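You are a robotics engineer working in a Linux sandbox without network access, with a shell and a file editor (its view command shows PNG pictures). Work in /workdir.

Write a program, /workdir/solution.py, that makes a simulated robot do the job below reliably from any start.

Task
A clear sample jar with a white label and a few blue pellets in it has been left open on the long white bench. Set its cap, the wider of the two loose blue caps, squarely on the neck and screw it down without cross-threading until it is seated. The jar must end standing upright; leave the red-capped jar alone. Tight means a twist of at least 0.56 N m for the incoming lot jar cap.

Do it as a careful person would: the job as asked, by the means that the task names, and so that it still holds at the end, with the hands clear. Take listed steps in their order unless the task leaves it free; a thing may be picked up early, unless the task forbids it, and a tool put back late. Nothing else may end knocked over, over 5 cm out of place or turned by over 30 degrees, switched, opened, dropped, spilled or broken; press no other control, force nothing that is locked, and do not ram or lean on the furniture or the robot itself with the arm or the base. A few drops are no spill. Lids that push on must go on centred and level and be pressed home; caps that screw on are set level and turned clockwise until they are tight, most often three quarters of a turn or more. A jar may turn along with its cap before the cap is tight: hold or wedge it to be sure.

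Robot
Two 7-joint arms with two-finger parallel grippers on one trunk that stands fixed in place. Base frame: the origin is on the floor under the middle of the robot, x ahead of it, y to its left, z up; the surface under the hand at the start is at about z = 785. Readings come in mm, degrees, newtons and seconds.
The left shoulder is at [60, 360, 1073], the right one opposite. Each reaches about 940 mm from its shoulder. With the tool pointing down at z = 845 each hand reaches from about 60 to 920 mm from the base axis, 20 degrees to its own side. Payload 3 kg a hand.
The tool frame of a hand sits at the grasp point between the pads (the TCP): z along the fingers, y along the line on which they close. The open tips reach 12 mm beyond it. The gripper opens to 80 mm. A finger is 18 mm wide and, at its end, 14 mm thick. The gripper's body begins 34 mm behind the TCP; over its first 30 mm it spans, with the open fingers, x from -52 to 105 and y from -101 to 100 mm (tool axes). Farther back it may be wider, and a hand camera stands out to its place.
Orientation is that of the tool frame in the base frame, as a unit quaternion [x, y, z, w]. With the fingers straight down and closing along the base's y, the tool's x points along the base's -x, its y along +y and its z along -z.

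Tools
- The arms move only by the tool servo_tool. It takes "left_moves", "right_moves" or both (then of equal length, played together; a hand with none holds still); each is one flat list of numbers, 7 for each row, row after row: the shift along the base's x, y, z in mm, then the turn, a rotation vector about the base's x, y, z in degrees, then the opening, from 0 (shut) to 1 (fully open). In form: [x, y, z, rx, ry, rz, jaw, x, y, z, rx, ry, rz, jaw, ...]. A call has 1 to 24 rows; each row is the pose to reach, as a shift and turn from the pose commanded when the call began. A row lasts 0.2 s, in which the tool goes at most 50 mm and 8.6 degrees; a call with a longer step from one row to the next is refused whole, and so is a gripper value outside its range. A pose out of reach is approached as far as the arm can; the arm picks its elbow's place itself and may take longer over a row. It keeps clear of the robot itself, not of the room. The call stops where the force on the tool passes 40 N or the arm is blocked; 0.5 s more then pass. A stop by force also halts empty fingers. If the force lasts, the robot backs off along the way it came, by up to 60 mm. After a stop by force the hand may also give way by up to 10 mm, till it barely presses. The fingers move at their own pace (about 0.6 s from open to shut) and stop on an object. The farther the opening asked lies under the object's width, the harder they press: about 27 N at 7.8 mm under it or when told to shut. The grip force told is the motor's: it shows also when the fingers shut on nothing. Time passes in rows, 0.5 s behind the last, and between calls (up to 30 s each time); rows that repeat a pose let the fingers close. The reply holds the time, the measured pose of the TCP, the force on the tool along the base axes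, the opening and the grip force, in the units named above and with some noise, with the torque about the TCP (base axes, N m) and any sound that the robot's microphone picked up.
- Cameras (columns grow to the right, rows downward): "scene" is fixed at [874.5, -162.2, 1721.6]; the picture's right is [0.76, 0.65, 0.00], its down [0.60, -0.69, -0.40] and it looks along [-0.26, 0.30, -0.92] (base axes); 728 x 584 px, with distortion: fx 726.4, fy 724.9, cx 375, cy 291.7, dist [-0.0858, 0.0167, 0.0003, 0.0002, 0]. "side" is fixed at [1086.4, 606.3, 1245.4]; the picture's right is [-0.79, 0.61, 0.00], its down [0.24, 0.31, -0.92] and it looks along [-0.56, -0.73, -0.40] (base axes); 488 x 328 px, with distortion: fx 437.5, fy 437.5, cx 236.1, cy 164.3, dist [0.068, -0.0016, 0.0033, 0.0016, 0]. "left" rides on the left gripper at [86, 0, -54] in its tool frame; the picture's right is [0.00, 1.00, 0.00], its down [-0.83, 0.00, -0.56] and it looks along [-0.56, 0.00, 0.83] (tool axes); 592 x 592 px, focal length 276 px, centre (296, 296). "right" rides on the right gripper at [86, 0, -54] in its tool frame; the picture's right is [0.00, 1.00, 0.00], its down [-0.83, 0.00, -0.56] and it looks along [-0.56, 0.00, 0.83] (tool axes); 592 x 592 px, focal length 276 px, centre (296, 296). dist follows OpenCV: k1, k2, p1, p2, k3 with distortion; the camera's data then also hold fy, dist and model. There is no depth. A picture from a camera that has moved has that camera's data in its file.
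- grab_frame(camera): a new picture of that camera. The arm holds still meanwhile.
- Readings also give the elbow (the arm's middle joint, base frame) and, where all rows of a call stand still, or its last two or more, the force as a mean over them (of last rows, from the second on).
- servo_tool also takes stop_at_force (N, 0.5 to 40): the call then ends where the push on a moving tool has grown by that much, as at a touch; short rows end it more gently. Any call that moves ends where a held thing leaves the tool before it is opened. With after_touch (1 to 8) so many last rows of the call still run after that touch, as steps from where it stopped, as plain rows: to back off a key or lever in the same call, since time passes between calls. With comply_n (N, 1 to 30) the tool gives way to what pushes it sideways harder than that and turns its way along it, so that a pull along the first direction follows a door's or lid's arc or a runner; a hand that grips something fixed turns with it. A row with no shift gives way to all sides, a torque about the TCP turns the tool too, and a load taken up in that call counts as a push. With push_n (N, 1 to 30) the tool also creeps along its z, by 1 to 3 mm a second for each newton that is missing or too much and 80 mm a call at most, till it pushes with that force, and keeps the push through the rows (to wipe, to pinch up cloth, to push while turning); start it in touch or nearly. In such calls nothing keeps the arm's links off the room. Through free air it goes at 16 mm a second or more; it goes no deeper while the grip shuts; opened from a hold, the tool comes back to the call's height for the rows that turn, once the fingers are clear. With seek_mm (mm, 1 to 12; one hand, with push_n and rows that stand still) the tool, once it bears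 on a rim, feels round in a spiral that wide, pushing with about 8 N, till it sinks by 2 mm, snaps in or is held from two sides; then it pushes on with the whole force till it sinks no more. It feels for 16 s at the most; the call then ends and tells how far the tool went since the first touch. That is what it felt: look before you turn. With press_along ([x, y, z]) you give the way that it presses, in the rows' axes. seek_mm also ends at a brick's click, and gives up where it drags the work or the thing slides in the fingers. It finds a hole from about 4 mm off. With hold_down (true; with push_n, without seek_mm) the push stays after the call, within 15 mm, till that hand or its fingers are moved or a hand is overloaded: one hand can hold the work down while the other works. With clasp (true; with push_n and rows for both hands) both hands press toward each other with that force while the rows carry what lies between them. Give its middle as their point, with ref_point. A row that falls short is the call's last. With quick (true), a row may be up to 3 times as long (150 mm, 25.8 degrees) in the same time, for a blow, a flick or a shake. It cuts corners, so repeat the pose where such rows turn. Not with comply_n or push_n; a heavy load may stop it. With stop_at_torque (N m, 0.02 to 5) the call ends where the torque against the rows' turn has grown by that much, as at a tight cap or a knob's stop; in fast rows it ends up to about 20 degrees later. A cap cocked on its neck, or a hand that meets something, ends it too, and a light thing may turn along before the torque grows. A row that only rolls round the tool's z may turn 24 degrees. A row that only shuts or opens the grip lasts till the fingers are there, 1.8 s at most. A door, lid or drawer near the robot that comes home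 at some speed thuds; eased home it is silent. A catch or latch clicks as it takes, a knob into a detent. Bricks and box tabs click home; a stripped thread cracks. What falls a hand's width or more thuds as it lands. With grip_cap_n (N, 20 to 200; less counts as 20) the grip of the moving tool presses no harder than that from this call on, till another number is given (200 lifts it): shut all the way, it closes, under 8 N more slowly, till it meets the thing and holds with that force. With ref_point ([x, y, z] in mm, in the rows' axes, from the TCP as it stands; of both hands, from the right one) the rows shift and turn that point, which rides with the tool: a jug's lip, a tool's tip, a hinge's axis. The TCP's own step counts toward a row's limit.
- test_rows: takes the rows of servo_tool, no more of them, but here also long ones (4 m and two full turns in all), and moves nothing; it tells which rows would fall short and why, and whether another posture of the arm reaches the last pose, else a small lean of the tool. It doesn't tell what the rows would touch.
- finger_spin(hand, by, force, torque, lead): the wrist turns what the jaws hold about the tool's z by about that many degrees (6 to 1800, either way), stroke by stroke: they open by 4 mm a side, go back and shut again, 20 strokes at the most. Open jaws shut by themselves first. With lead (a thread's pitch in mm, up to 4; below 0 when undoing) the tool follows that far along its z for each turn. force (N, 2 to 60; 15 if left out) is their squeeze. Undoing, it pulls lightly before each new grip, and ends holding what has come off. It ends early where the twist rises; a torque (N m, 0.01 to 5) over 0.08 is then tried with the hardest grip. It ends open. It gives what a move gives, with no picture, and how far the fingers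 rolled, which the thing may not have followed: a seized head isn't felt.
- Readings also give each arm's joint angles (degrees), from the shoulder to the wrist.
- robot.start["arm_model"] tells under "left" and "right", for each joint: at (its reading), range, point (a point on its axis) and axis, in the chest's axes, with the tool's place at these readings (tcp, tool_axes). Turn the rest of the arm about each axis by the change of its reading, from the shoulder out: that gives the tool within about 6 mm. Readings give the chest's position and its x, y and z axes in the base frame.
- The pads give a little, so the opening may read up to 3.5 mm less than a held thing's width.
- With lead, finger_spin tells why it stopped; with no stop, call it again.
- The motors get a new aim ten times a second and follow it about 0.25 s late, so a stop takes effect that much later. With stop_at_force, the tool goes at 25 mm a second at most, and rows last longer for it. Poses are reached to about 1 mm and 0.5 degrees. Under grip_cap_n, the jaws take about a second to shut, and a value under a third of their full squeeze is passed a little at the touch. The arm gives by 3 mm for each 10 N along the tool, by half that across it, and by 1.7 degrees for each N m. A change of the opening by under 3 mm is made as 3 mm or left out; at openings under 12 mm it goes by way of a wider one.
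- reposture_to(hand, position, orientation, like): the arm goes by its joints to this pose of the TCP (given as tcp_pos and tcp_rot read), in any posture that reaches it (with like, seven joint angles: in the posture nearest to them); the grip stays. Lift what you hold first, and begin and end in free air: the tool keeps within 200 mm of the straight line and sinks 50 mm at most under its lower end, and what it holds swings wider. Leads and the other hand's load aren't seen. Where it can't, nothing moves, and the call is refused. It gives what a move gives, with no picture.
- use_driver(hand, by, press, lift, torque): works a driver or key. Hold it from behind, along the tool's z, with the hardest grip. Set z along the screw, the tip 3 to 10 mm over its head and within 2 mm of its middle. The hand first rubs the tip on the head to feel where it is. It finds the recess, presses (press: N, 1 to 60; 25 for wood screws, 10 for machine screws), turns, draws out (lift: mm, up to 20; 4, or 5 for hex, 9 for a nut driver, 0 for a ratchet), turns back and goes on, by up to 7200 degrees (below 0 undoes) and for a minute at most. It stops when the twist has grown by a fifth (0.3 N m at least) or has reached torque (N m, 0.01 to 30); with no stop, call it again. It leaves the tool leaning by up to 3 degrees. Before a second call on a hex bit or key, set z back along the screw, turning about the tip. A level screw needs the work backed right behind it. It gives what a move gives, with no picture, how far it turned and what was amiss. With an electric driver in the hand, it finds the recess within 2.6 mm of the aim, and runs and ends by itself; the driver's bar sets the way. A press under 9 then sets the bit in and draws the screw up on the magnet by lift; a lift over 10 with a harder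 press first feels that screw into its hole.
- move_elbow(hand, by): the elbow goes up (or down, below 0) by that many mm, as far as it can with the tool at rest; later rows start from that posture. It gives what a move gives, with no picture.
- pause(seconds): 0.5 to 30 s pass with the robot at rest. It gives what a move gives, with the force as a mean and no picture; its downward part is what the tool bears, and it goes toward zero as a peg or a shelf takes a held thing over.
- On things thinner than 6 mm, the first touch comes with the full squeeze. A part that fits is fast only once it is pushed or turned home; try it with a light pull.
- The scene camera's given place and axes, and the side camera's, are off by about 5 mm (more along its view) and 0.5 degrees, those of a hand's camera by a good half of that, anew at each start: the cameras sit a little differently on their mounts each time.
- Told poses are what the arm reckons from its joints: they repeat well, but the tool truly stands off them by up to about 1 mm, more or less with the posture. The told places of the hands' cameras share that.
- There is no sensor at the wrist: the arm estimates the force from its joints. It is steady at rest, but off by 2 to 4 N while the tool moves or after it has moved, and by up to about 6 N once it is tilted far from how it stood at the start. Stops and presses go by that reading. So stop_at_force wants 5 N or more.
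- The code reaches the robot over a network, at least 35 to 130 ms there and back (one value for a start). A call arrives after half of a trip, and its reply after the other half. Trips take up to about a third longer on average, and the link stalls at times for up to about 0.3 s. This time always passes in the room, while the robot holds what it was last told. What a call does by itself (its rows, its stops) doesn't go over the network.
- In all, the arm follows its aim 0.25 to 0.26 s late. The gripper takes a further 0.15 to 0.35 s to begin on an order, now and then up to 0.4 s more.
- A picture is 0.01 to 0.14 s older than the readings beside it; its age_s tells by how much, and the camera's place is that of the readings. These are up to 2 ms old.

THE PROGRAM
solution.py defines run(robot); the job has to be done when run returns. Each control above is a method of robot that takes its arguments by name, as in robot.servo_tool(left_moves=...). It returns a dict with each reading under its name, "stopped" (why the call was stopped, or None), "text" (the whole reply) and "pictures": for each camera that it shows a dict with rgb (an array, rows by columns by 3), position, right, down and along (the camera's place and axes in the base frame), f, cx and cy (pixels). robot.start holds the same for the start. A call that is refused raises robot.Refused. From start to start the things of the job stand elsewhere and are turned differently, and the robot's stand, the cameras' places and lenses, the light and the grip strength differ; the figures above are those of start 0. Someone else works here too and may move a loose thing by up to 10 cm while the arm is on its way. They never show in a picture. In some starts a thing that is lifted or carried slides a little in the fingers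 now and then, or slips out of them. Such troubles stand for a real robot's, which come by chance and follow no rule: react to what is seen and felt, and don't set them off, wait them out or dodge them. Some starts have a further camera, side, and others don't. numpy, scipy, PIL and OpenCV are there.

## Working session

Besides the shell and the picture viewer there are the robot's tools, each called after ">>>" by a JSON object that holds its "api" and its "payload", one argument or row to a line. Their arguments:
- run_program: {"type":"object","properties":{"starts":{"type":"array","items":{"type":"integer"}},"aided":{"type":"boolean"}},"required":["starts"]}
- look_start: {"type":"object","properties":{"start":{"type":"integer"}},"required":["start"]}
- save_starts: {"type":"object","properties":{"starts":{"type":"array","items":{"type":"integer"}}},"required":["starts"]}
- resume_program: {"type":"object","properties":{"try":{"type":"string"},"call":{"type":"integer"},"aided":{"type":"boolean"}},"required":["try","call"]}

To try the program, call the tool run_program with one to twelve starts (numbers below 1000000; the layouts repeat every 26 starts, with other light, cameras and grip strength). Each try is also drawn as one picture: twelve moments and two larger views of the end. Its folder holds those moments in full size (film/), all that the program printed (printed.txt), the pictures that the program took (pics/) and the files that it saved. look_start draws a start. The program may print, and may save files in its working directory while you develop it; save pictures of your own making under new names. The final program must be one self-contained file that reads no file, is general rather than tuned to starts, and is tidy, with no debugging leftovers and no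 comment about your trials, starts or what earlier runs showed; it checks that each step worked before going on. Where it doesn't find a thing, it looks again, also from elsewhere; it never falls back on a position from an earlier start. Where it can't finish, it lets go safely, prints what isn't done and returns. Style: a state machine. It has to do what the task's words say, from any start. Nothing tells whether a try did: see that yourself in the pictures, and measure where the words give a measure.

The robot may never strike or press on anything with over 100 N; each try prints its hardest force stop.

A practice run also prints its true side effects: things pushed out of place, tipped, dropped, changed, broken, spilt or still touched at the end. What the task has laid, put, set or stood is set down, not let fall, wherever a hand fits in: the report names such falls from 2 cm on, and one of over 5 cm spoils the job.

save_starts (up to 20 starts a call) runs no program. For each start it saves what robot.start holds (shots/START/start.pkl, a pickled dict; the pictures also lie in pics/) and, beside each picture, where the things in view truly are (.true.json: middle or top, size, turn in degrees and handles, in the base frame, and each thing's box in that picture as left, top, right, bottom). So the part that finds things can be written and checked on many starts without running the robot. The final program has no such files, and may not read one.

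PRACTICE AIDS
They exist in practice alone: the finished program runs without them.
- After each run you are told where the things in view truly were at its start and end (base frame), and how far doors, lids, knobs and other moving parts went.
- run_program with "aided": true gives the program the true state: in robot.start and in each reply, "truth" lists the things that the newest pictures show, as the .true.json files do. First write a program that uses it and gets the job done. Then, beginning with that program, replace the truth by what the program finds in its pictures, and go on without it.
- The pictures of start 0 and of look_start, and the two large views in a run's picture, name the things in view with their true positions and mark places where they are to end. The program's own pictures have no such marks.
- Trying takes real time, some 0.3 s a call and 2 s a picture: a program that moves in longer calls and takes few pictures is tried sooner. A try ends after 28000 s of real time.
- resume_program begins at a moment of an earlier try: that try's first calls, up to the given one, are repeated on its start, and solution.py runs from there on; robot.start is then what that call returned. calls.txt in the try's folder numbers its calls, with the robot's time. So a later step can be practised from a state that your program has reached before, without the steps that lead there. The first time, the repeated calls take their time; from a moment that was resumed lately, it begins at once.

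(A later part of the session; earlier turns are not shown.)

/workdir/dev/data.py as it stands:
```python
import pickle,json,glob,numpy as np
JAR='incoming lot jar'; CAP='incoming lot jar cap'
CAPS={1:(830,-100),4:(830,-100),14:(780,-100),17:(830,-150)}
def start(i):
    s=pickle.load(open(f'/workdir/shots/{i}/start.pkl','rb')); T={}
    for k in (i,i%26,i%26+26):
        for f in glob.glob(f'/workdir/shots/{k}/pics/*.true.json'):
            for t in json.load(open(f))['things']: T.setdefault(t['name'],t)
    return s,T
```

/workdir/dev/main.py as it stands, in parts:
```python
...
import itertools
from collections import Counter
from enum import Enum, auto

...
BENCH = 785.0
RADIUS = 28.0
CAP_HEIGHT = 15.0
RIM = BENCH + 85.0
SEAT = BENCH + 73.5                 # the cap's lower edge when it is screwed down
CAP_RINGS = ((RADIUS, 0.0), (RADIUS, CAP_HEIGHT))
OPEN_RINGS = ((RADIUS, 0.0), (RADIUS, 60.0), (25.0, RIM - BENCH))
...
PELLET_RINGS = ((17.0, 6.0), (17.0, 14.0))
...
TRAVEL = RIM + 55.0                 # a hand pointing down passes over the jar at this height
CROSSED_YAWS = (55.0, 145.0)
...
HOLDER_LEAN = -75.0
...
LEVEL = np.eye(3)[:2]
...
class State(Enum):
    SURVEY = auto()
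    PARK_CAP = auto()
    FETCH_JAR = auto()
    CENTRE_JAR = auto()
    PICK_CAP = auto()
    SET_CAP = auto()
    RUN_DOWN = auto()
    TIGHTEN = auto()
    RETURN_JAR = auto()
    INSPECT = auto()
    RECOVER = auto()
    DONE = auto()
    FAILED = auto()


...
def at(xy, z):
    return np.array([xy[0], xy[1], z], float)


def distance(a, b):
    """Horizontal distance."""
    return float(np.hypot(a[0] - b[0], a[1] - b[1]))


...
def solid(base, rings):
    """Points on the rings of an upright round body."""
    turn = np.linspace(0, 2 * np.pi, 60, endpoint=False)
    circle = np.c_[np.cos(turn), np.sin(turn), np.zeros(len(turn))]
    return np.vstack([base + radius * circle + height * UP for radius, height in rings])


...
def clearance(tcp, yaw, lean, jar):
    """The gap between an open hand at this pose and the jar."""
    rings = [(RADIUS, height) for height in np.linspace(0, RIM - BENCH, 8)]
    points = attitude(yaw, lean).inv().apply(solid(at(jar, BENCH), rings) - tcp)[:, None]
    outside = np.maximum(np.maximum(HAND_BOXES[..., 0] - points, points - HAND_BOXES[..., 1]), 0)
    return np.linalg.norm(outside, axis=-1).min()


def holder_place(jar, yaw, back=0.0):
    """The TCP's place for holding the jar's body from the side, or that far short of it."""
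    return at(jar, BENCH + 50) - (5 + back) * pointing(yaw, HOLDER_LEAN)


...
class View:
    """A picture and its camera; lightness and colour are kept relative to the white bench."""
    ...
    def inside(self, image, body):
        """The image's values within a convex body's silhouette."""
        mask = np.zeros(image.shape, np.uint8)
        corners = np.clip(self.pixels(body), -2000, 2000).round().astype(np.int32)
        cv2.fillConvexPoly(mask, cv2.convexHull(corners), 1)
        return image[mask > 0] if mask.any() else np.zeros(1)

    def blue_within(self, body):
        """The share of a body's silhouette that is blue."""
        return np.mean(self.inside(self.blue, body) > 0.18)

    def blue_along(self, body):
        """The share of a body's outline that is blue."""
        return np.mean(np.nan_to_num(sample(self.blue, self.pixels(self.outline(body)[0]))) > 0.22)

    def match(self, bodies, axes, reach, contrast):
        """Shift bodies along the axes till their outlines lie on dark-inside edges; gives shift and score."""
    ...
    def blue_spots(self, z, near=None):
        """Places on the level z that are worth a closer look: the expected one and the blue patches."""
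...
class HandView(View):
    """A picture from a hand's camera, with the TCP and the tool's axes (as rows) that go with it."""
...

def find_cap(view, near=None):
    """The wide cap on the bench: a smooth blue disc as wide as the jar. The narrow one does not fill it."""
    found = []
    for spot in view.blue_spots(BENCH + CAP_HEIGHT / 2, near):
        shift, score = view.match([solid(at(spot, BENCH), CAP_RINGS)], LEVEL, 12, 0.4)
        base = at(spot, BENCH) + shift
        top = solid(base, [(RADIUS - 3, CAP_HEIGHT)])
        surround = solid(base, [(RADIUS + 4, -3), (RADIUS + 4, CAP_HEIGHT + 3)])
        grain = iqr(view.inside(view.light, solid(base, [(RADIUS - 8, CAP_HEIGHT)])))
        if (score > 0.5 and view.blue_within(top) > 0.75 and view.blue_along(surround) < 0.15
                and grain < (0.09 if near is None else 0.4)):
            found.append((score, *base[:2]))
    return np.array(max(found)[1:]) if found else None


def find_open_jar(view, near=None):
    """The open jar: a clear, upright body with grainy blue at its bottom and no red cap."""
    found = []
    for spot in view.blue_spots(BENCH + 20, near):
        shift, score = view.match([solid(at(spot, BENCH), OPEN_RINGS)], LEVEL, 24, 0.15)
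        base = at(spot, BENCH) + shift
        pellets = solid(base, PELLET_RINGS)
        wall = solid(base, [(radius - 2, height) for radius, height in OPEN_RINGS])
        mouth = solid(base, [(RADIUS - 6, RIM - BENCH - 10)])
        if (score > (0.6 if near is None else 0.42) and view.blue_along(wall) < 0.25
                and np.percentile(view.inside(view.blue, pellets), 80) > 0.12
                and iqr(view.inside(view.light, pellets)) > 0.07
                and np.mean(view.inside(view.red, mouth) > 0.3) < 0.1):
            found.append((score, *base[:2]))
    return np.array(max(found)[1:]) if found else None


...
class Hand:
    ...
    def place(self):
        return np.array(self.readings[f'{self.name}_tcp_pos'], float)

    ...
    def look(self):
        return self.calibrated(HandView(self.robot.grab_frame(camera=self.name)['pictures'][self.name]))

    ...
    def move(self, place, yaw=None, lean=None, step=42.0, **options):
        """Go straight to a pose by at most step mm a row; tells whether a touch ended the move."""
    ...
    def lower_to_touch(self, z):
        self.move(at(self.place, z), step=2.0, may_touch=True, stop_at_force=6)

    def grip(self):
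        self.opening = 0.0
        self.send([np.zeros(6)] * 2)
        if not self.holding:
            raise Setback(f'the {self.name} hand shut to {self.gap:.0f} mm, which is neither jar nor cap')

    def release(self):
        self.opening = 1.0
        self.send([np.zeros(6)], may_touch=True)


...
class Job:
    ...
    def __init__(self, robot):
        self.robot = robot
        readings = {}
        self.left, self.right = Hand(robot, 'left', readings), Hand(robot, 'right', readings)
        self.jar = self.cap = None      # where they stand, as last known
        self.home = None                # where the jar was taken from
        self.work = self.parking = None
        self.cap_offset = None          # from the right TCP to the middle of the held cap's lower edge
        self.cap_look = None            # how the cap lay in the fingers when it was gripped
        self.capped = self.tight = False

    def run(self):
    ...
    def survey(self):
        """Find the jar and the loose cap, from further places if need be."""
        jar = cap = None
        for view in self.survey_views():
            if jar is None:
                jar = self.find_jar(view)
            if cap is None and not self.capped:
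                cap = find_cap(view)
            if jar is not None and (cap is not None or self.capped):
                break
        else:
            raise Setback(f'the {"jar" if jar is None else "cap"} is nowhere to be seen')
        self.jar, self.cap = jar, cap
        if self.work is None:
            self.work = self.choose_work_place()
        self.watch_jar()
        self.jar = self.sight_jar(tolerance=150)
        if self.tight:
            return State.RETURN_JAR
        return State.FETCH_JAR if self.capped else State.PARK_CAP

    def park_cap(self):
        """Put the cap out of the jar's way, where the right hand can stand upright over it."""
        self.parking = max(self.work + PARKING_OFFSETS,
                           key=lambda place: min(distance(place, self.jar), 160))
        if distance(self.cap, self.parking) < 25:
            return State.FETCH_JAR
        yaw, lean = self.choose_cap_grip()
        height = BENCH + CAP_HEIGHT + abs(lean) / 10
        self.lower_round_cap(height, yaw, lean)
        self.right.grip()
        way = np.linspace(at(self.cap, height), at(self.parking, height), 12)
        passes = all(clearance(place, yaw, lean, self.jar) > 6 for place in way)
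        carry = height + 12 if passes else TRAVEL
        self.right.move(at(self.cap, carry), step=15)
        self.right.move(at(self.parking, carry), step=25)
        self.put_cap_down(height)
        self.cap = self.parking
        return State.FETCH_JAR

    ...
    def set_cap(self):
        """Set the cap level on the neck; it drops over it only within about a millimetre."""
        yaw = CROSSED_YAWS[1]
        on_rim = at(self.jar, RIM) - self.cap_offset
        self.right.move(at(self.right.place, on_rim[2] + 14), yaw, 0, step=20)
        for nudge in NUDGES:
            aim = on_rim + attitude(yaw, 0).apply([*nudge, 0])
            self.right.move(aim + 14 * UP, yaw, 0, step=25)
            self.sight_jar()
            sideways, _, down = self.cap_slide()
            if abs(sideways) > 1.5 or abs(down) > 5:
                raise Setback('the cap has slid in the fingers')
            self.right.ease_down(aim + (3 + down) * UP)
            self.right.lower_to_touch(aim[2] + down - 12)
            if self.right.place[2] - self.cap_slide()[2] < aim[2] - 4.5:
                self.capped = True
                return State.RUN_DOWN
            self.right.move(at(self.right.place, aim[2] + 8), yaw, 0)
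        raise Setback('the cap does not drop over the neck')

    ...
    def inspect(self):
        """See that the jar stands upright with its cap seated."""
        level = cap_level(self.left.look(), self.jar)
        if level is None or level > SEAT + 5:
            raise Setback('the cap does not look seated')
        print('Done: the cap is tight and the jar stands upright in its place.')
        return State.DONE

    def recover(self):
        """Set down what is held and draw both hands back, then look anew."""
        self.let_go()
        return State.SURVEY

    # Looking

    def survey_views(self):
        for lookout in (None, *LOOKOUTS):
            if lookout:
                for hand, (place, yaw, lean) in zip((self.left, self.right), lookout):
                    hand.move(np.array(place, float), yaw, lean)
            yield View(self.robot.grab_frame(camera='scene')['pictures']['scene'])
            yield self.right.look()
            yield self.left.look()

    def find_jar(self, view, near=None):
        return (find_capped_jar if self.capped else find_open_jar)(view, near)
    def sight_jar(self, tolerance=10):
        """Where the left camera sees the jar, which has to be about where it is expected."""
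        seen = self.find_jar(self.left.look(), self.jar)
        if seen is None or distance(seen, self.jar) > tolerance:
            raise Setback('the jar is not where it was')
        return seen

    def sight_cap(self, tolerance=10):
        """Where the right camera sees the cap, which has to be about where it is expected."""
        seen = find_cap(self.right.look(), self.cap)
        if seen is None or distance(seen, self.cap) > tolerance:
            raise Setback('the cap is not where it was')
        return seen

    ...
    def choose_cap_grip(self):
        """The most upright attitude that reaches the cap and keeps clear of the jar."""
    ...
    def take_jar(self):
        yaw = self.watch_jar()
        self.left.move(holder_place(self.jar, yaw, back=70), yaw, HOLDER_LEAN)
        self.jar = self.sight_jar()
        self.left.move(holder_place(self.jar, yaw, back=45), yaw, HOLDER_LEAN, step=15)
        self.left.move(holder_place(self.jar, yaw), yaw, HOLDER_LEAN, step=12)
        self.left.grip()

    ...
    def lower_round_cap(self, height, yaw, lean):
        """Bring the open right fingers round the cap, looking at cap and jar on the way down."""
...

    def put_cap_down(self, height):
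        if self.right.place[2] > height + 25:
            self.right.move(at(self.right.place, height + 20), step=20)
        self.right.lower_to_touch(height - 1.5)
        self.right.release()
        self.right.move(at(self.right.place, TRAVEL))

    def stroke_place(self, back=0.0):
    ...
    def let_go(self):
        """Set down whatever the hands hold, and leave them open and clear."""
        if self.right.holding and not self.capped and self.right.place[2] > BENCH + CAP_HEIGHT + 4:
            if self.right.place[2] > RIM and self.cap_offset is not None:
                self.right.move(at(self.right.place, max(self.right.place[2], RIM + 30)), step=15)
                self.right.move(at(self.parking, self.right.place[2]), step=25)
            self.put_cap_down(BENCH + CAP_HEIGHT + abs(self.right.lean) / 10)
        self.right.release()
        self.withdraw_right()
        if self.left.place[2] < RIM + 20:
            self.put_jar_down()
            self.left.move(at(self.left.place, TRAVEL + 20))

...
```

```bash
cd /workdir; cat > dev/t11.py <<'EOF'
import sys,time; sys.path.insert(0,'/workdir/dev')
from data import *
from main import *
from collections import defaultdict, Counter
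from multiprocessing import Pool
def one(i):
    s,T=start(i); j=np.array(T[JAR]['centre'][:2]); c=np.array(T[CAP]['centre'][:2] if CAP in T else CAPS[i%26])
    out=[]
    for cam in('scene','left','right'):
        v=View(s['pictures'][cam])
        for kind,f,tr in(('cap',find_cap,c),('jar',find_open_jar,j),('capped',find_capped_jar,np.array([0,0]))):
            r=f(v); k='none' if r is None else 'ok' if distance(r,tr)<24 else 'FALSE'
            out.append((i,cam,kind,k,None if r is None else (r-tr).round()))
    return out
if __name__=='__main__':
    R=defaultdict(Counter); miss=defaultdict(list)
    for out in Pool(2).map(one,list(range(40))+list(range(60,120))):
        for i,cam,kind,k,e in out:
            R[cam,kind][k]+=1
            if k=='FALSE': print(i,cam,kind,e)
            if k=='none' and cam=='scene' and kind!='capped': miss[kind].append((i,i%26))
    for k in sorted(R): print(k,dict(R[k]))
    print(dict(miss))
EOF
time python dev/t11.py
```

```text
0 scene capped [ 784. -108.]
0 right capped [ 940. -125.]
1 scene capped [836. -72.]
2 scene capped [778. -92.]
3 scene capped [752. -82.]
4 scene capped [820.  25.]
5 scene capped [776. -96.]
6 scene capped [790. -91.]
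6 right capped [ 916. -123.]
7 scene capped [ 793. -144.]
7 right capped [ 936. -183.]
8 scene capped [ 753. -163.]
8 right capped [ 886. -178.]
9 scene capped [778. -84.]
9 right capped [ 929. -130.]
10 scene capped [846.  20.]
10 right capped [ 925. -180.]
11 scene capped [745. -92.]
12 scene capped [ 789. -166.]
12 right capped [ 931. -170.]
13 scene capped [774. -52.]
14 scene capped [777. -87.]
14 right capped [ 924. -126.]
15 scene capped [ 767. -139.]
16 scene capped [839. -82.]
16 right capped [ 971. -122.]
17 scene capped [814.  19.]
18 scene capped [780. -58.]
18 right capped [923. -89.]
19 scene capped [ 712. -127.]
19 right capped [ 878. -168.]
20 scene capped [826. -65.]
21 scene capped [ 717. -141.]
21 right capped [ 884. -180.]
22 scene capped [840. -85.]
23 scene capped [748. -89.]
23 right capped [ 878. -138.]
24 scene capped [714. -72.]
24 right capped [ 877. -129.]
25 scene capped [793. -87.]
25 right capped [ 925. -130.]
26 scene capped [779. -93.]
26 left jar [ 69. 376.]
26 right capped [ 932. -124.]
27 scene capped [ 836. -101.]
27 right capped [ 970. -136.]
28 scene capped [794. -92.]
28 right capped [ 940. -136.]
29 scene capped [728. -85.]
29 right capped [ 885. -136.]
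30 scene capped [829. -95.]
31 scene capped [798. -88.]
31 right capped [ 933. -127.]
32 scene capped [798. -89.]
33 scene capped [ 765. -150.]
33 right capped [ 923. -183.]
34 scene capped [784.   8.]
35 scene capped [780. -97.]
36 scene capped [ 756. -157.]
37 scene capped [746. -78.]
38 scene capped [ 793. -140.]
38 right capped [ 917. -182.]
39 scene capped [795. -22.]
60 scene capped [ 742. -146.]
60 right capped [ 887. -180.]
61 scene capped [759. -79.]
62 scene capped [ 788. -129.]
63 scene capped [735. -86.]
64 scene capped [ 789. -133.]
64 right capped [ 922. -183.]
65 scene capped [788. -55.]
66 scene capped [783. -95.]
66 right capped [ 930. -125.]
67 scene capped [821.  28.]
68 scene capped [841. -87.]
68 right capped [ 969. -127.]
69 scene capped [ 812. -153.]
70 scene capped [793. -42.]
70 right capped [929. -82.]
71 scene capped [799.  68.]
71 right capped [ 875. -174.]
72 scene capped [ 798. -147.]
73 scene capped [ 745. -112.]
73 right capped [ 879. -177.]
74 scene capped [ 839. -115.]
75 scene capped [827.  36.]
76 scene capped [ 734. -104.]
77 scene capped [754. -79.]
78 scene capped [ 782. -118.]
78 right capped [ 941. -126.]
79 scene capped [850. -92.]
79 right capped [ 980. -129.]
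80 scene capped [780. -73.]
80 right capped [ 940. -125.]
81 scene capped [731. -91.]
82 scene capped [818. -85.]
82 right capped [ 995. -126.]
83 scene capped [760. -93.]
84 scene capped [780. -68.]
84 right capped [ 926. -117.]
85 scene capped [ 796. -137.]
85 right capped [ 941. -173.]
86 scene capped [ 751. -147.]
87 scene capped [774. -89.]
87 right capped [ 934. -128.]
88 scene capped [ 792. -141.]
89 scene capped [736. -96.]
90 scene capped [878.  62.]
90 right capped [ 938. -170.]
91 scene capped [771. -35.]
91 right capped [919. -83.]
92 scene capped [785. -97.]
93 scene capped [818.  31.]
93 right capped [ 920. -177.]
94 scene capped [832. -87.]
94 right capped [ 980. -128.]
95 scene capped [ 810. -128.]
95 right capped [ 981. -177.]
96 scene capped [771. -66.]
97 scene capped [ 739. -138.]
97 right capped [ 905. -178.]
98 scene capped [ 762. -147.]
98 right capped [ 913. -195.]
99 scene capped [ 718. -127.]
99 right capped [ 884. -178.]
100 scene capped [814. -95.]
100 right capped [ 957. -128.]
101 scene capped [717. -96.]
102 scene capped [741. -85.]
102 right capped [ 882. -137.]
103 scene capped [795. -85.]
104 scene capped [870. 126.]
105 scene capped [837. -89.]
105 right capped [ 954. -135.]
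106 scene capped [748. -85.]
106 right capped [ 939. -121.]
107 scene capped [715. -91.]
108 scene capped [808. -95.]
108 right capped [ 966. -139.]
109 scene capped [ 794. -106.]
109 right capped [ 928. -126.]
110 scene capped [875. 127.]
110 right capped [ 925. -129.]
111 scene capped [ 792. -142.]
111 right capped [ 897. -178.]
112 scene capped [ 730. -138.]
113 scene capped [763. -83.]
113 right capped [ 942. -124.]
114 scene capped [863.  23.]
115 scene capped [702. -98.]
116 scene capped [ 796. -117.]
117 scene capped [784. -58.]
118 scene capped [834. 150.]
118 right capped [ 918. -127.]
119 scene capped [ 792. -143.]
119 right capped [ 924. -180.]
('left', 'cap') {'ok': 99, 'none': 1}
('left', 'capped') {'none': 100}
('left', 'jar') {'none': 42, 'ok': 57, 'FALSE': 1}
('right', 'cap') {'ok': 100}
('right', 'capped') {'FALSE': 55, 'none': 45}
('right', 'jar') {'ok': 50, 'none': 50}
('scene', 'cap') {'ok': 100}
('scene', 'capped') {'FALSE': 100}
('scene', 'jar') {'ok': 100}
{}
real	0m39.594s
user	1m4.722s
sys	0m0.941s
```

```bash
cd /workdir; cat > dev/t12.py <<'EOF'
import sys,glob,pickle,numpy as np,cv2,collections
sys.path.insert(0,'/workdir/dev')
from main import *
from multiprocessing import Pool
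def aug(p,k,rng):
    p=dict(p); im=p['rgb'].astype(np.float32)
    if k==1: im=cv2.GaussianBlur(im,(0,0),1.2)
    if k==2: g=im.mean(2,keepdims=True); im=g+0.75*(im-g)
    if k==3: im=im+rng.normal(0,7,im.shape)
    p['rgb']=np.clip(im,0,255).astype(np.uint8); return p
def feats(v,spot):
    shift, score = v.match([solid(at(spot, BENCH), OPEN_RINGS)], LEVEL, 24, 0.15)
    base = at(spot, BENCH) + shift
    pellets = solid(base, PELLET_RINGS)
    wall = solid(base, [(radius - 2, height) for radius, height in OPEN_RINGS])
    mouth = solid(base, [(RADIUS - 6, RIM - BENCH - 10)])
    b=v.inside(v.blue, pellets)
    return base[:2],[score,v.blue_along(wall),np.percentile(b, 80),iqr(v.inside(v.light, pellets)),np.mean(v.inside(v.red, mouth) > 0.3),v.blue_within(mouth)]
def one(f):
    d=pickle.load(open(f,'rb')); st=f.split('/')[-1][4:-4].lstrip('_')
    if d['jar'] is None or any(k in st for k in ('tighten','return','inspect')): return []
    rng=np.random.default_rng(abs(hash(f))%1000); out=[]
    k=rng.integers(0,4)
    v=HandView(aug(d['pic'],k,rng)); v.origin=v.origin+d['mount']@v.tool; spot=np.array(d['jar'])
    true,ft=feats(v,spot); out.append((f,k,'set' if 'set' in st else 'pos',ft))
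    a=rng.uniform(0,6.3); near=true+rng.uniform(30,100)*np.array([np.cos(a),np.sin(a)])
    for s in v.blue_spots(BENCH+20,near):
        p,ft=feats(v,s)
        if distance(p,true)>10: out.append((f,k,'neg' if distance(p,true)>45 else 'close',ft+[distance(p,true)]))
    return out
if __name__=='__main__':
    fs=sum((glob.glob(f'runs/{a}*/v*_left.pkl') for a in sys.argv[1:]),[])
    R=sum(Pool(2).map(one,fs),[])
    pickle.dump(R,open('dev/r12.pkl','wb'))
    np.set_printoptions(precision=3,suppress=True,linewidth=200)
    for kind in ('pos','set'):
      for k in range(4):
        a=np.array([r[3] for r in R if r[2]==kind and r[1]==k]); print(kind,k,len(a),a.min(0),a.max(0))
    for kind in ('neg','close'):
        a=np.array([r[3] for r in R if r[2]==kind]); print(kind,len(a)); print(np.percentile(a,[0,10,50,90,99,100],axis=0))
        b=a[a[:,0]>0.38]; print(b[np.argsort(-b[:,0])][:25])
EOF
time python dev/t12.py 018 019 021
```

```text
pos 0 42 [0.614 0.    0.158 0.068 0.    0.   ] [0.814 0.111 0.347 0.546 0.    0.257]
pos 1 52 [0.501 0.    0.154 0.051 0.    0.   ] [0.767 0.097 0.337 0.532 0.    0.002]
pos 2 56 [0.596 0.    0.153 0.068 0.    0.   ] [0.818 0.014 0.252 0.538 0.    0.003]
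pos 3 50 [0.568 0.    0.155 0.071 0.    0.   ] [0.801 0.097 0.341 0.536 0.    0.191]
set 0 1 [0.538 0.194 0.167 0.151 0.    0.227] [0.538 0.194 0.167 0.151 0.    0.227]
set 1 7 [0.451 0.194 0.125 0.083 0.    0.19 ] [0.61  0.208 0.206 0.512 0.    0.266]
set 2 12 [0.499 0.181 0.092 0.086 0.    0.18 ] [0.656 0.208 0.183 0.535 0.    0.266]
set 3 7 [0.534 0.194 0.131 0.087 0.    0.207] [0.637 0.208 0.236 0.502 0.    0.321]
neg 168
[[  0.009   0.     -0.81    0.008   0.      0.     45.466]
 [  0.056   0.     -0.014   0.014   0.      0.     64.933]
 [  0.168   0.014   0.002   0.037   0.      0.     82.715]
 [  0.38    0.157   0.602   0.244   0.      0.221 163.139]
 [  0.419   0.366   0.715   1.08    0.      0.758 204.531]
 [  0.425   0.458   0.745   1.742   0.      1.    224.715]]
[[  0.425   0.083   0.639   0.038   0.      0.    163.635]
 [  0.42    0.403   0.628   0.192   0.      0.    136.94 ]
 [  0.419   0.111   0.603   0.037   0.      0.    192.61 ]
 [  0.412   0.319   0.646   0.17    0.      0.006 138.778]
 [  0.403   0.333   0.689   0.13    0.      0.008 148.588]
 [  0.399   0.333   0.053   0.082   0.      0.992  66.292]
 [  0.393   0.306   0.629   0.198   0.      0.    136.781]
 [  0.391   0.069   0.524   0.031   0.      0.    175.588]
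 [  0.389   0.111   0.602   0.054   0.      0.    102.833]
 [  0.388   0.319   0.475   0.149   0.      0.    139.328]
 [  0.387   0.333   0.468   0.238   0.      0.    133.153]
 [  0.387   0.333   0.468   0.238   0.      0.    132.978]
 [  0.385   0.069   0.595   0.045   0.      0.    162.927]
 [  0.385   0.069   0.715   0.027   0.      0.    170.038]
 [  0.384   0.111   0.745   0.073   0.      0.    182.546]
 [  0.383   0.069   0.611   0.067   0.      0.    202.697]]
close 75
[[ 0.058  0.    -0.007  0.03   0.     0.    10.041]
 [ 0.091  0.     0.011  0.11   0.     0.    15.25 ]
 [ 0.198  0.028  0.074  0.327  0.     0.    29.673]
 [ 0.357  0.161  0.221  0.658  0.     0.321 41.555]
 [ 0.504  0.351  0.284  0.776  0.     0.934 44.037]
 [ 0.547  0.403  0.288  0.834  0.     1.    44.359]]
[[ 0.547  0.278  0.162  0.68   0.     0.629 15.187]
 [ 0.489  0.028  0.183  0.577  0.     0.    18.47 ]
 [ 0.481  0.111  0.288  0.668  0.     0.    17.886]
 [ 0.442  0.056  0.202  0.755  0.     0.    20.398]
 [ 0.432  0.     0.126  0.461  0.     0.    11.837]
 [ 0.394  0.333  0.04   0.094  0.     0.911 37.26 ]]
real	0m9.555s
user	0m15.933s
sys	0m1.001s
```

```bash
cd /workdir; cat > dev/t13.py <<'EOF'
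import sys,glob,pickle,numpy as np,cv2,collections
sys.path.insert(0,'/workdir/dev')
from main import *
from t12 import aug
from multiprocessing import Pool
def feats(view,spot):
    shift, score = view.match([solid(at(spot, BENCH), CAP_RINGS)], LEVEL, 12, 0.4)
    base = at(spot, BENCH) + shift
    top = solid(base, [(RADIUS - 3, CAP_HEIGHT)])
    surround = solid(base, [(RADIUS + 4, -3), (RADIUS + 4, CAP_HEIGHT + 3)])
    grain = iqr(view.inside(view.light, solid(base, [(RADIUS - 8, CAP_HEIGHT)])))
    return base[:2],[score,view.blue_within(top),view.blue_along(surround),grain]
def one(f):
    d=pickle.load(open(f,'rb')); st=f.split('/')[-1][4:-4].lstrip('_')
    if d['cap'] is None or not any(k in st for k in ('park','pick')): return []
    if d['now']['right_tcp_pos'][2]<815: return []
    rng=np.random.default_rng(abs(hash(f))%1000); out=[]
    for k in range(4):
        v=HandView(aug(d['pic'],k,rng)); v.origin=v.origin+d['mount']@v.tool; spot=np.array(d['cap'])
        best=max((feats(v,s) for s in v.blue_spots(BENCH+7,spot)),key=lambda r:r[1][0]-(distance(r[0],spot)>30))
        out.append((f,k,'hi' if d['now']['right_tcp_pos'][2]>880 else 'lo',best[1]+[distance(best[0],spot)]))
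    return out
if __name__=='__main__':
    fs=sum((glob.glob(f'runs/{a}*/v*_right.pkl') for a in sys.argv[1:]),[])
    R=sum(Pool(2).map(one,fs),[])
    np.set_printoptions(precision=3,suppress=True,linewidth=200)
    for kind in ('hi','lo'):
      for k in range(4):
        a=np.array([r[3] for r in R if r[2]==kind and r[1]==k]); n=[r[0][5:] for r in R if r[2]==kind and r[1]==k]; print(kind,k,len(a),a.min(0),a.max(0))
        if k==0: print([n[i] for i in a.argmin(0)[:2]],[n[i] for i in a.argmax(0)[2:]])
EOF
time python dev/t13.py 018 019 021; sed -n 300,356p dev/main.py
```

```text
hi 0 54 [0.743 1.    0.    0.013 0.2  ] [ 0.87   1.     0.     0.049 20.935]
['021_start50/v36_pick_cap_right.pkl', '018_start4/v10_pick_cap_right.pkl'] ['018_start4/v10_pick_cap_right.pkl', '019_start10/v10_pick_cap_right.pkl', '019_start8/v03_park_cap_right.pkl']
hi 1 54 [0.656 1.    0.    0.007 0.2  ] [ 0.776  1.     0.     0.043 20.966]
hi 2 54 [0.744 1.    0.    0.012 0.2  ] [ 0.873  1.     0.     0.049 20.992]
hi 3 54 [0.744 0.999 0.    0.033 0.2  ] [ 0.871  1.     0.     0.069 20.934]
lo 0 53 [0.72  1.    0.    0.018 0.   ] [0.892 1.    0.    0.093 1.29 ]
['021_start50/v38_pick_cap_right.pkl', '018_start4/v12_pick_cap_right.pkl'] ['018_start4/v12_pick_cap_right.pkl', '019_start11/v05_park_cap_right.pkl', '019_start8/v12_pick_cap_right.pkl']
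lo 1 53 [0.672 1.    0.    0.014 0.   ] [0.809 1.    0.    0.093 1.281]
lo 2 53 [0.724 1.    0.    0.017 0.08 ] [0.89  1.    0.    0.09  1.414]
lo 3 53 [0.728 0.998 0.    0.04  0.   ] [0.895 1.    0.    0.1   1.281]
    for spot in view.blue_spots(SEAT + CAP_HEIGHT / 2, near):
        bodies = [solid(at(spot, BENCH), CAPPED_RINGS), solid(at(spot, SEAT), CAP_RINGS)]
        shift, score = view.match(bodies, LEVEL, 15, 0.2)
        top = solid(at(spot, SEAT) + shift, [(RADIUS - 3, CAP_HEIGHT)])
        if score > 0.55 and view.blue_within(top) > 0.75:
            found.append((score, *(spot + shift[:2])))
    return np.array(max(found)[1:]) if found else None


def cap_level(view, jar):
    """The height of the lower edge of a cap that lies on the jar, or None if there is none."""
    base = at(jar, (SEAT + RIM) / 2)
    shift, score = view.match([solid(base, CAP_RINGS)], [UP], 12, 0.4)
    top = solid(base + shift, [(RADIUS - 6, CAP_HEIGHT)])
    return base[2] + shift[2] if score > 0.3 and view.blue_within(top) > 0.75 else None


# --------------------------------------------------------------------------------------- hands

class Hand:
    """One arm with its gripper and camera."""

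    def __init__(self, robot, name, readings):
        self.robot, self.name, self.readings = robot, name, readings
        self.opening = 1.0
        self.yaw = self.lean = 0.0
        self.mount_error, self.mount_score = np.zeros(3), 0.4
        self.take_readings(robot.start)
        self.start_view = self.calibrated(HandView(robot.start['pictures'][name]))

    @property
    def place(self):
        return np.array(self.readings[f'{self.name}_tcp_pos'], float)

    @property
    def rotation(self):
        return Rotation.from_quat(self.readings[f'{self.name}_tcp_rot'])

    @property
    def closing(self):
        return self.rotation.apply([0, 1, 0])

    @property
    def measured_yaw(self):
        return self.yaw + (np.degrees(np.arctan2(-self.closing[0], self.closing[1])) - self.yaw + 180) % 360 - 180

    @property
    def twist(self):
        return self.readings[f'{self.name}_ft_torque'][2]

    @property
    def gap(self):
        return self.readings[f'{self.name}_finger_gap']

    @property
    def holding(self):
        return self.opening == 0 and abs(self.gap - (2 * RADIUS - 1.5)) < 3.5
real	0m7.241s
user	0m12.710s
sys	0m0.655s
```

```bash
cd /workdir; grep -v "twist_signs\|ref_point" runs/018_start0/log.txt | cut -c1-170 | sed -n 1,150p; cat runs/018_start0/printed.txt
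```

```text
== survey
  pic01 scene JAR [877 130 827] y-132 t0 CAP [ 780 -100  792] y-90 t0
   > find_open_jar [871.5 128.4]
   > find_cap [ 775.7 -102.5]
   > choose_work_place [720.   0.] 0.0
    t4.6 l n17 [826.4 296.9 926.1] F [-1.1  0.7 -1.3] gap 80.0 0.0 [] 
  pic02 left JAR [877 130 827] y-132 t0 CAP [ 780 -100  792] y-90 t0
   > find_open_jar [876.2 133.1]
== park_cap
   > choose_cap_grip (40, 0) 0.0
    t6.8 r n6 [ 775.5 -102.5  926. ] F [ 0.3 -0.8  2.8] gap 80.0 0.1 [] 
  pic03 right JAR [877 130 827] y-132 t0 CAP [ 780 -100  792] y-90 t0
   > find_cap [779.3 -99.4]
  pic04 left JAR [877 130 827] y-132 t0 CAP [ 780 -100  792] y-90 t0
   > find_open_jar [875.9 133.1]
    t8.5 r n3 [779.1 -98.8 839.2] F [-0.8 -0.2  0.3] gap 80.0 0.1 [] 
  pic05 right JAR [877 130 827] y-132 t0 CAP [ 780 -100  792] y-90 t0
   > find_cap [779.9 -99.2]
    t10.9 r n1 [780.1 -99.7 799.6] F [0.8 0.5 0.5] gap 80.0 0.0 ['stop_at_force'] 
    t12.8 r n2 [780.1 -99.8 799.7] F [ 0.7 -1.1  1.5] gap 54.7 26.7 [] 
    t13.6 r n1 [779.6 -99.1 811.3] F [ 1.4 -0.1  1.2] gap 54.7 26.8 [] 
    t15.2 r n5 [ 720.  -200.1  813.2] F [ 1.  -0.3  1.2] gap 54.7 26.5 [] 
    t17.6 r n8 [ 720.8 -200.1  799.7] F [0.7 0.3 1.2] gap 54.7 26.9 ['stop_at_force'] stopped in row 8 (right hand): the force on the tool changed by as much as was a
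    t18.8 r n1 [ 720.8 -200.1  799.6] F [0.8 0.2 1.4] gap 79.7 0.0 [] 
    t20.0 r n3 [ 720.5 -200.3  924.4] F [ 1.4  0.1 -0.3] gap 79.7 0.0 [] 
== fetch_jar
  pic06 left JAR [877 130 827] y-132 t0 CAP [ 724 -204  792] y-90 t0
   > find_open_jar [876.5 133.1]
    t21.6 l n3 [857.6 202.7 854.3] F [-0.7  0.1 -1.7] gap 80.0 0.0 [] 
  pic07 left JAR [877 130 827] y-132 t0 CAP [ 724 -204  792] y-90 t0
   > find_open_jar [877.1 131.6]
    t22.8 l n2 [864.4 178.9 848.4] F [-0.1  0.9 -0.5] gap 80.0 0.0 [] 
    t24.2 l n4 [875.4 135.7 836.3] F [-1.4  1.3 -0.8] gap 80.0 0.0 [] 
    t26.1 l n2 [875.7 135.8 836. ] F [ 0.2  0.2 -1.2] gap 55.0 26.1 [] 
    t27.2 l n2 [875.9 135.9 842.6] F [ 0.8  0.3 -1.1] gap 55.0 25.9 [] 
    t30.1 l n11 [718.7   4.2 843.1] F [-0.9 -0.6 -1.5] gap 55.0 26.1 [] 
    t31.7 l n5 [719.1   4.4 836.2] F [0.  1.5 1.2] gap 55.0 26.1 ['stop_at_force'] 
    t32.9 l n1 [718.8   4.6 835.7] F [-0.3  1.1 -1.1] gap 80.0 0.0 [] 
    t34.3 l n4 [700.4  69.4 854.7] F [-0.2  0.6 -0.2] gap 80.0 0.0 [] 
    t35.5 l n3 [676.  167.9 925.9] F [ 0.5 -0.8 -0.2] gap 80.0 0.0 [] 
  pic08 left JAR [720  -1 827] y-131 t0 CAP [ 724 -204  792] y-90 t0
   > find_open_jar [719.9   2.8]
== centre_jar
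    t37.7 r n5 [719.8   0.3 925.1] F [ 0.2 -0.9  0.4] gap 79.7 0.0 [] 
  pic09 left JAR [720  -1 827] y-131 t0 CAP [ 724 -204  792] y-90 t0
   > find_open_jar [720.    2.7]
    t38.9 r n1 [720.7  -0.6 890.2] F [ 0.7 -0.7  1.3] gap 79.7 0.0 [] 
    t41.3 r n2 [719.9   0.  844.8] F [ 0.5 -0.4  1.6] gap 79.7 0.0 ['stop_at_force'] 
    t43.2 r n2 [719.8   0.1 844.6] F [ 0.4 -0.6  1.7] gap 55.0 26.0 [] 
    t44.5 r n1 [719.8   0.1 844.7] F [ 0.3 -0.6  1.5] gap 80.0 0.1 [] 
    t47.5 r n12 [720.6  -0.  845.8] F [ 1.3 -0.7  2.2] gap 80.0 0.1 ['stop_at_force'] 
    t49.4 r n2 [720.   -0.6 845.9] F [ 1.7 -0.3  4.6] gap 55.0 27.1 [] 
    t50.6 r n1 [719.9  -0.5 844.8] F [ 0.4 -0.2  2.6] gap 80.0 0.1 [] 
   > crossing [719.5  -0.3]
    t51.7 r n2 [720.    0.4 926.5] F [1.3 0.4 2.5] gap 80.0 0.0 [] 
== pick_cap
    t54.7 r n12 [ 719.6 -200.2  923.9] F [1.1 0.4 1.4] gap 80.0 0.2 [] 
  pic10 right JAR [720   0 827] y-132 t0 CAP [ 724 -204  792] y-90 t0
   > find_cap [ 723.8 -203.4]
  pic11 left JAR [720   0 827] y-132 t0 CAP [ 724 -204  792] y-90 t0
   > find_open_jar [719.8   3.3]
    t56.5 r n3 [ 723.7 -204.1  839.7] F [-0.4  0.5  0.6] gap 80.0 0.0 [] 
  pic12 right JAR [720   0 827] y-132 t0 CAP [ 724 -204  792] y-90 t0
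   > find_cap [ 723.8 -203.4]
    t58.9 r n1 [ 723.6 -203.1  800.3] F [0.2 0.3 1.7] gap 80.0 0.0 ['stop_at_force'] 
  pic13 right JAR [720   0 827] y-132 t0 CAP [ 724 -204  792] y-90 t0
    t62.1 r n12 [ 724.1 -203.3  800.2] F [ 1.  -1.3  2.4] gap 80.0 0.0 [] 
    t64.0 r n2 [ 724.  -203.3  800.1] F [ 1.1 -1.4  2.4] gap 54.7 27.1 [] 
  pic14 right JAR [720   0 827] y-132 t0 CAP [ 724 -203  793] y-90 t0
   > crossing [ 724.4 -202.4]
== set_cap
    t66.1 r n5 [ 724.1 -203.3  898.5] F [ 1.3 -0.4  0.6] gap 45.8 0.1 [] 
!! Setback('the right hand lost its hold')
== recover
    t67.5 r n1 [ 723.7 -203.   899. ] F [1.7 0.2 1.2] gap 80.0 0.0 [] 
    t68.4 r n2 [ 723.9 -202.8  945.4] F [0.3 0.4 0.9] gap 80.0 0.0 [] 
    t71.4 r n12 [ 620.5 -300.2  995. ] F [ 0.2 -0.7  1.7] gap 80.0 0.1 [] 
== survey
  pic15 scene JAR [720   0 827] y-132 t0 CAP [ 724 -200  792] y-102 t0
   > find_open_jar [715.9  -2.3]
   > find_cap [ 720.8 -202.7]
  pic16 left JAR [720   0 827] y-132 t0 CAP [ 724 -200  792] y-102 t0
   > find_open_jar [719.8   2.8]
== park_cap
== fetch_jar
  pic17 left JAR [720   0 827] y-132 t0 CAP [ 724 -200  792] y-102 t0
   > find_open_jar [720.    2.7]
== centre_jar
    t74.3 r n8 [718.7   2.5 925.1] F [ 0.3 -0.1  1.6] gap 80.0 0.1 [] 
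  pic18 left JAR [720   0 827] y-132 t0 CAP [ 724 -200  792] y-102 t0
   > find_open_jar [720.    4.5]
    t75.5 r n1 [720.8   2.7 889.8] F [ 0.7 -1.   1.2] gap 80.0 0.2 [] 
    t77.9 r n2 [720.2   3.  845.1] F [ 1.1 -0.6  2.5] gap 80.0 0.1 ['stop_at_force'] 
    t79.8 r n2 [720.2   3.1 845.1] F [ 1.3 -0.7  2.3] gap 55.0 26.8 [] 
    t81.0 r n1 [720.2   3.1 845.1] F [ 1.4 -0.8  2.4] gap 80.0 0.1 [] 
    t83.9 r n12 [719.7   2.2 844.5] F [ 0.9 -1.1  1.5] gap 80.0 0.1 ['stop_at_force'] 
    t86.0 r n2 [719.7   2.4 844.7] F [ 0.9 -0.8  1.5] gap 55.0 26.3 [] 
    t87.2 r n1 [719.7   2.4 844.7] F [ 0.9 -1.2  1.4] gap 80.0 0.1 [] 
   > crossing [719.7   2.4]
    t88.2 r n2 [720.3   2.3 924.7] F [ 0.9 -0.8  1.1] gap 80.0 0.1 [] 
== pick_cap
    t91.2 r n12 [ 720.  -202.6  925.2] F [ 1.  -1.   1.7] gap 80.0 0.1 [] 
  pic19 right JAR [720   2 827] y-132 t0 CAP [ 724 -200  792] y-102 t0
   > find_cap [ 723.6 -199.7]
  pic20 left JAR [720   2 827] y-132 t0 CAP [ 724 -200  792] y-102 t0
   > find_open_jar [719.7   5.7]
    t93.0 r n3 [ 724.3 -200.   839.5] F [ 0.2 -0.6  0.1] gap 80.0 0.2 [] 
  pic21 right JAR [720   2 827] y-132 t0 CAP [ 724 -200  792] y-102 t0
   > find_cap [ 723.6 -199.1]
    t95.4 r n1 [ 723.2 -198.8  801.1] F [ 0.9 -0.8  1.3] gap 80.0 0.0 ['stop_at_force'] 
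  pic22 right JAR [720   2 827] y-132 t0 CAP [ 724 -200  792] y-102 t0
    t98.8 r n12 [ 724.  -199.4  799.5] F [ 1.6 -0.8  1. ] gap 80.0 0.0 [] 
    t100.7 r n2 [ 723.6 -199.   799.5] F [ 1.9 -0.2  0.8] gap 55.4 27.5 [] 
  pic23 right JAR [720   2 827] y-132 t0 CAP [ 724 -200  793] y-102 t0
   > crossing [ 723.8 -198.2]
== set_cap
    t102.7 r n5 [ 723.3 -199.2  898.1] F [ 0.6 -0.6  0.4] gap 55.4 27.0 [] 
    t105.1 r n9 [720.5   1.4 898.6] F [-0.2 -0.4  0.9] gap 55.4 26.4 [] 
  pic24 left JAR [720   2 827] y-132 t0 CAP [721   1 892] y-102 t0
   > find_open_jar [720.3   5.4]
  pic25 right JAR [720   2 827] y-132 t0 CAP [720   2 892] y-102 t1
   > cap_slide [ 0.2  0.2 -0.4] 144.9
    t106.4 r n1 [720.2   2.8 894.7] F [ 0.7 -0.6  1.4] gap 55.4 27.0 [] 
    t107.2 r n1 [720.5   2.6 891.4] F [ 0.1 -1.1  1.3] gap 55.4 26.7 [] 
    t108.0 r n1 [719.9   1.8 887.1] F [ 0.6 -0.8  1.7] gap 55.4 27.2 [] 
    t110.5 r n8 [719.9   2.2 876.1] F [0.1 0.1 2. ] gap 55.4 27.0 ['stop_at_force'] stopped in row 8 (right hand): the force on the tool changed by as much as was a
  pic26 right JAR [720   1 828] y-132 t1 CAP [720   1 869] y-102 t1
   > cap_slide [ 0.2  0.2 -0.4] 144.9
== run_down
    t112.0 r n3 [720.    2.6 876. ] F [-3.1 -1.8 12.1] gap 55.4 27.0 ['push_n'] 
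    t115.4 r n14 [721.7   3.5 874.3] F [-0.6 -2.1 15.6] gap 55.4 26.8 ['push_n'] 
    t119.0 r n14 [721.5   2.7 873.2] F [ 0.3 -1.  15.1] gap 55.4 27.2 ['push_n'] 
    t120.6 r n1 [721.6   2.5 873.2] F [ 0.9 -0.9  0.8] gap 80.0 0.1 [] 
    t121.6 r n2 [719.7   2.4 936.7] F [ 0.8 -0.2  0.9] gap 80.0 0.1 [] 
    t122.4 r n1 [721.6   2.  944.9] F [1.1 0.  0. ] gap 80.0 0.0 [] 
== tighten
    t127.2 r n21 [757.3 -53.4 964.3] F [ 1.2 -0.2  1.1] gap 80.0 0.0 [] 
    t129.1 r n6 [767.3 -70.7 969.9] F [2.3 0.3 0.9] gap 80.0 0.0 [] 
    t130.3 l n3 [702.2  72.5 854.7] F [-1.6  1.   0.2] gap 80.0 0.1 [] 
  pic27 left JAR [723   2 827] y-142 t0 CAP [723   2 867] y28 t0
   > find_capped_jar [723.    3.7]
    t131.6 l n2 [711.   50.6 847.2] F [-0.4  1.8  1.2] gap 80.0 0.0 [] 
    t133.0 l n4 [722.    8.4 837.2] F [-1.   1.5  0.5] gap 80.0 0.0 [] 
    t134.9 l n2 [721.3   7.8 837.3] F [-1.1  1.5 -0.2] gap 54.7 27.4 [] 
    t136.1 r n3 [734.7 -15.2 894. ] F [0.8 0.  1.7] gap 80.0 0.1 [] 
    t137.9 r n1 [724.4   1.9 869.9] F [ 1.6 -1.3  2.3] gap 80.0 0.1 ['stop_at_force'] 
    t139.8 r n2 [724.1   2.2 870. ] F [-1.5 -2.3  2. ] gap 55.4 26.7 [] 
    t150.1 r n1 [721.    2.2 869.9] F [ 2.6 -2.1  2.5] gap 79.7 0.0 [] 
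    t151.9 r n6 [736.6 -15.5 894.1] F [ 1.3 -0.4  0.9] gap 80.0 0.0 [] 
    t153.7 r n1 [724.1   2.3 869.9] F [ 2.1 -0.4  2.6] gap 80.0 0.1 ['stop_at_force'] 
SET_CAP: the right hand lost its hold
Done: the cap is tight and the jar stands upright in its place.
```

```bash
cd /workdir; cp dev/main.py dev/main_v2.py; python - <<'EOF'
import re
p='dev/main.py'; s=open(p).read()
def rep(a,b,n=1):
    global s
    assert s.count(a)==n,(a,s.count(a)); s=s.replace(a,b)
rep("from collections import Counter\n","")
rep("    RECOVER = auto()\n","    RECOVER = auto()\n    CLEAR_NECK = auto()\n")
rep('''def find_cap(view, near=None):
    """The wide cap on the bench: a smooth blue disc as wide as the jar. The narrow one does not fill it."""
    found = []
    for spot in view.blue_spots(BENCH + CAP_HEIGHT / 2, near):
        shift, score = view.match([solid(at(spot, BENCH), CAP_RINGS)], LEVEL, 12, 0.4)
        base = at(spot, BENCH) + shift
''','''def find_cap(view, near=None, z=BENCH):
    """The wide cap lying on the level z: a smooth blue disc as wide as the jar. The narrow one does not fill it."""
    found = []
    for spot in view.blue_spots(z + CAP_HEIGHT / 2, near):
        shift, score = view.match([solid(at(spot, z), CAP_RINGS)], LEVEL, 12, 0.4)
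        base = at(spot, z) + shift
''')
rep('''    """The open jar: a clear, upright body with grainy blue at its bottom and no red cap."""
    found = []
''','''    """The open jar: a clear, upright body with grainy blue at its bottom and no red cap.

    Less is asked of a jar near the place where it is expected, since a hand may hide part of it there.
    """
    least_score, least_blue, least_grain = (0.6, 0.12, 0.07) if near is None else (0.4, 0.06, 0.0)
    found = []
''')
rep('''        if (score > (0.6 if near is None else 0.42) and view.blue_along(wall) < 0.25
                and np.percentile(view.inside(view.blue, pellets), 80) > 0.12
                and iqr(view.inside(view.light, pellets)) > 0.07
''','''        if (score > least_score and view.blue_along(wall) < 0.27
                and np.percentile(view.inside(view.blue, pellets), 80) > least_blue
                and iqr(view.inside(view.light, pellets)) >= least_grain
''')
rep('''        yaw, lean = self.choose_cap_grip()
        height = BENCH''','''        self.right.move(at(self.cap, TRAVEL), *self.choose_cap_grip())
        self.cap = self.sight_cap(tolerance=150)
        yaw, lean = self.choose_cap_grip()
        height = BENCH''')
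rep("if level is None or level > SEAT + 5:","if level is None or level > RIM - 5:")
rep('''        self.let_go()
        return State.SURVEY
''','''        self.let_go()
        return State.SURVEY if self.capped or self.cap_offset is None else State.CLEAR_NECK

    def clear_neck(self):
        """If the cap has dropped onto the jar, take it off again."""
        self.right.move(at(self.jar, TRAVEL + 20), CROSSED_YAWS[0], 0)
        cap = find_cap(self.right.look(), self.jar, RIM - 5)
        if cap is not None and distance(cap, self.jar) < RADIUS:
            self.right.move(at(cap, RIM + 30))
            self.right.move(at(cap, RIM + 8), stop_at_force=12)
            self.right.grip()
        self.let_go()
        self.cap_offset = None
        return State.SURVEY
''')
rep('''        self.left.move(holder_place(self.jar, yaw, back=70), yaw, HOLDER_LEAN)
        self.jar = self.sight_jar()
''','''        for back in (120, 70):
            self.left.move(holder_place(self.jar, yaw, back), yaw, HOLDER_LEAN)
            self.jar = self.sight_jar()
''')
open(p,'w').write(s)
EOF
awk 'length>120{print FILENAME": "FNR": "length}' dev/main.py; python -c "import sys; sys.path.insert(0,'dev'); import main"
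```

```text
(no output)
```

```bash
cd /workdir; python - <<'EOF'
p='dev/main.py'; s=open(p).read()
def rep(a,b,n=1):
    global s
    assert s.count(a)==n,(a,s.count(a)); s=s.replace(a,b)
rep('''        self.capped = self.tight = False
''','''        self.cap_taken = False          # the cap has been picked up and is not known to be down again
        self.capped = self.tight = False
''')
rep('''        self.jar, self.cap = jar, cap
''','''        self.jar, self.cap, self.cap_taken = jar, cap, False
''')
rep('''        self.lower_round_cap(height, yaw, lean)
        self.right.grip()
''','''        self.lower_round_cap(height, yaw, lean)
        self.grip_cap()
''')
rep('''        self.right.grip()
        held = self.right.look()
''','''        self.grip_cap()
        held = self.right.look()
''')
rep('''                self.capped = True
''','''                self.capped, self.cap_taken = True, False
''')
rep("return State.SURVEY if self.capped or self.cap_offset is None else State.CLEAR_NECK","return State.CLEAR_NECK if self.cap_taken else State.SURVEY")
rep('''            self.right.grip()
        self.let_go()
        self.cap_offset = None
''','''            self.grip_cap()
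        self.let_go()
''')
rep('''    def put_cap_down(self, height):
''','''    def grip_cap(self):
        self.right.grip()
        self.cap_taken = True

    def put_cap_down(self, height):
''')
rep('''        self.right.lower_to_touch(height - 1.5)
        self.right.release()
''','''        self.right.lower_to_touch(height - 1.5)
        self.right.release()
        self.cap_taken = False
''')
rep('''        if self.right.holding and not self.capped and self.right.place[2] > BENCH + CAP_HEIGHT + 4:
            if self.right.place[2] > RIM and self.cap_offset is not None:
''','''        if self.cap_taken and self.right.holding:
            if self.right.place[2] > RIM:
''')
open(p,'w').write(s)
EOF
cat > dev/t14.py <<'EOF'
import sys; sys.path.insert(0,'/workdir/dev')
from main import *
jar=np.array([720.,0])
for d in (57,62,70,80,100):
    row=[]
    for a in range(0,360,30):
        cap=jar+d*np.array([np.cos(np.radians(a)),np.sin(np.radians(a))]); place=at(cap,800); res='   --   '
        for lean, middle in ((0, 40), (12, 40), (22, 30), (-38, 200)):
            gaps = {yaw: clearance(place, yaw, lean, jar) for yaw in range(middle - 100, middle + 101, 10)}
            ranked = sorted(gaps, key=lambda yaw: abs(yaw - middle) / 5 - min(gaps[yaw], 25))
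            ok=[y for y in ranked[:3] if gaps[y]>8 and y<=240]
            if ok: res='%4d/%3d'%(ok[0],lean); break
        row.append(res)
    print(d,' '.join(row))
EOF
python dev/t14.py
```

```text
57    --       --       --       --       --       --       --       --       --       --       --       --   
62    --       --       --       --       --     160/-38  190/-38  200/-38  230/-38    --       --       --   
70    --       --       --       --     140/-38  -20/ 22   10/ 22   30/ 22   50/ 22   80/ 22    --       --   
80    --       --       --     100/-38  -50/ 22  -20/ 22   10/ 12   40/ 12   50/ 12   80/ 12  110/ 22    --   
100  140/ 12    --     -70/ 22  -50/ 12  -20/  0   10/  0   40/  0   40/  0   50/  0   50/  0   80/  0  110/ 12
```

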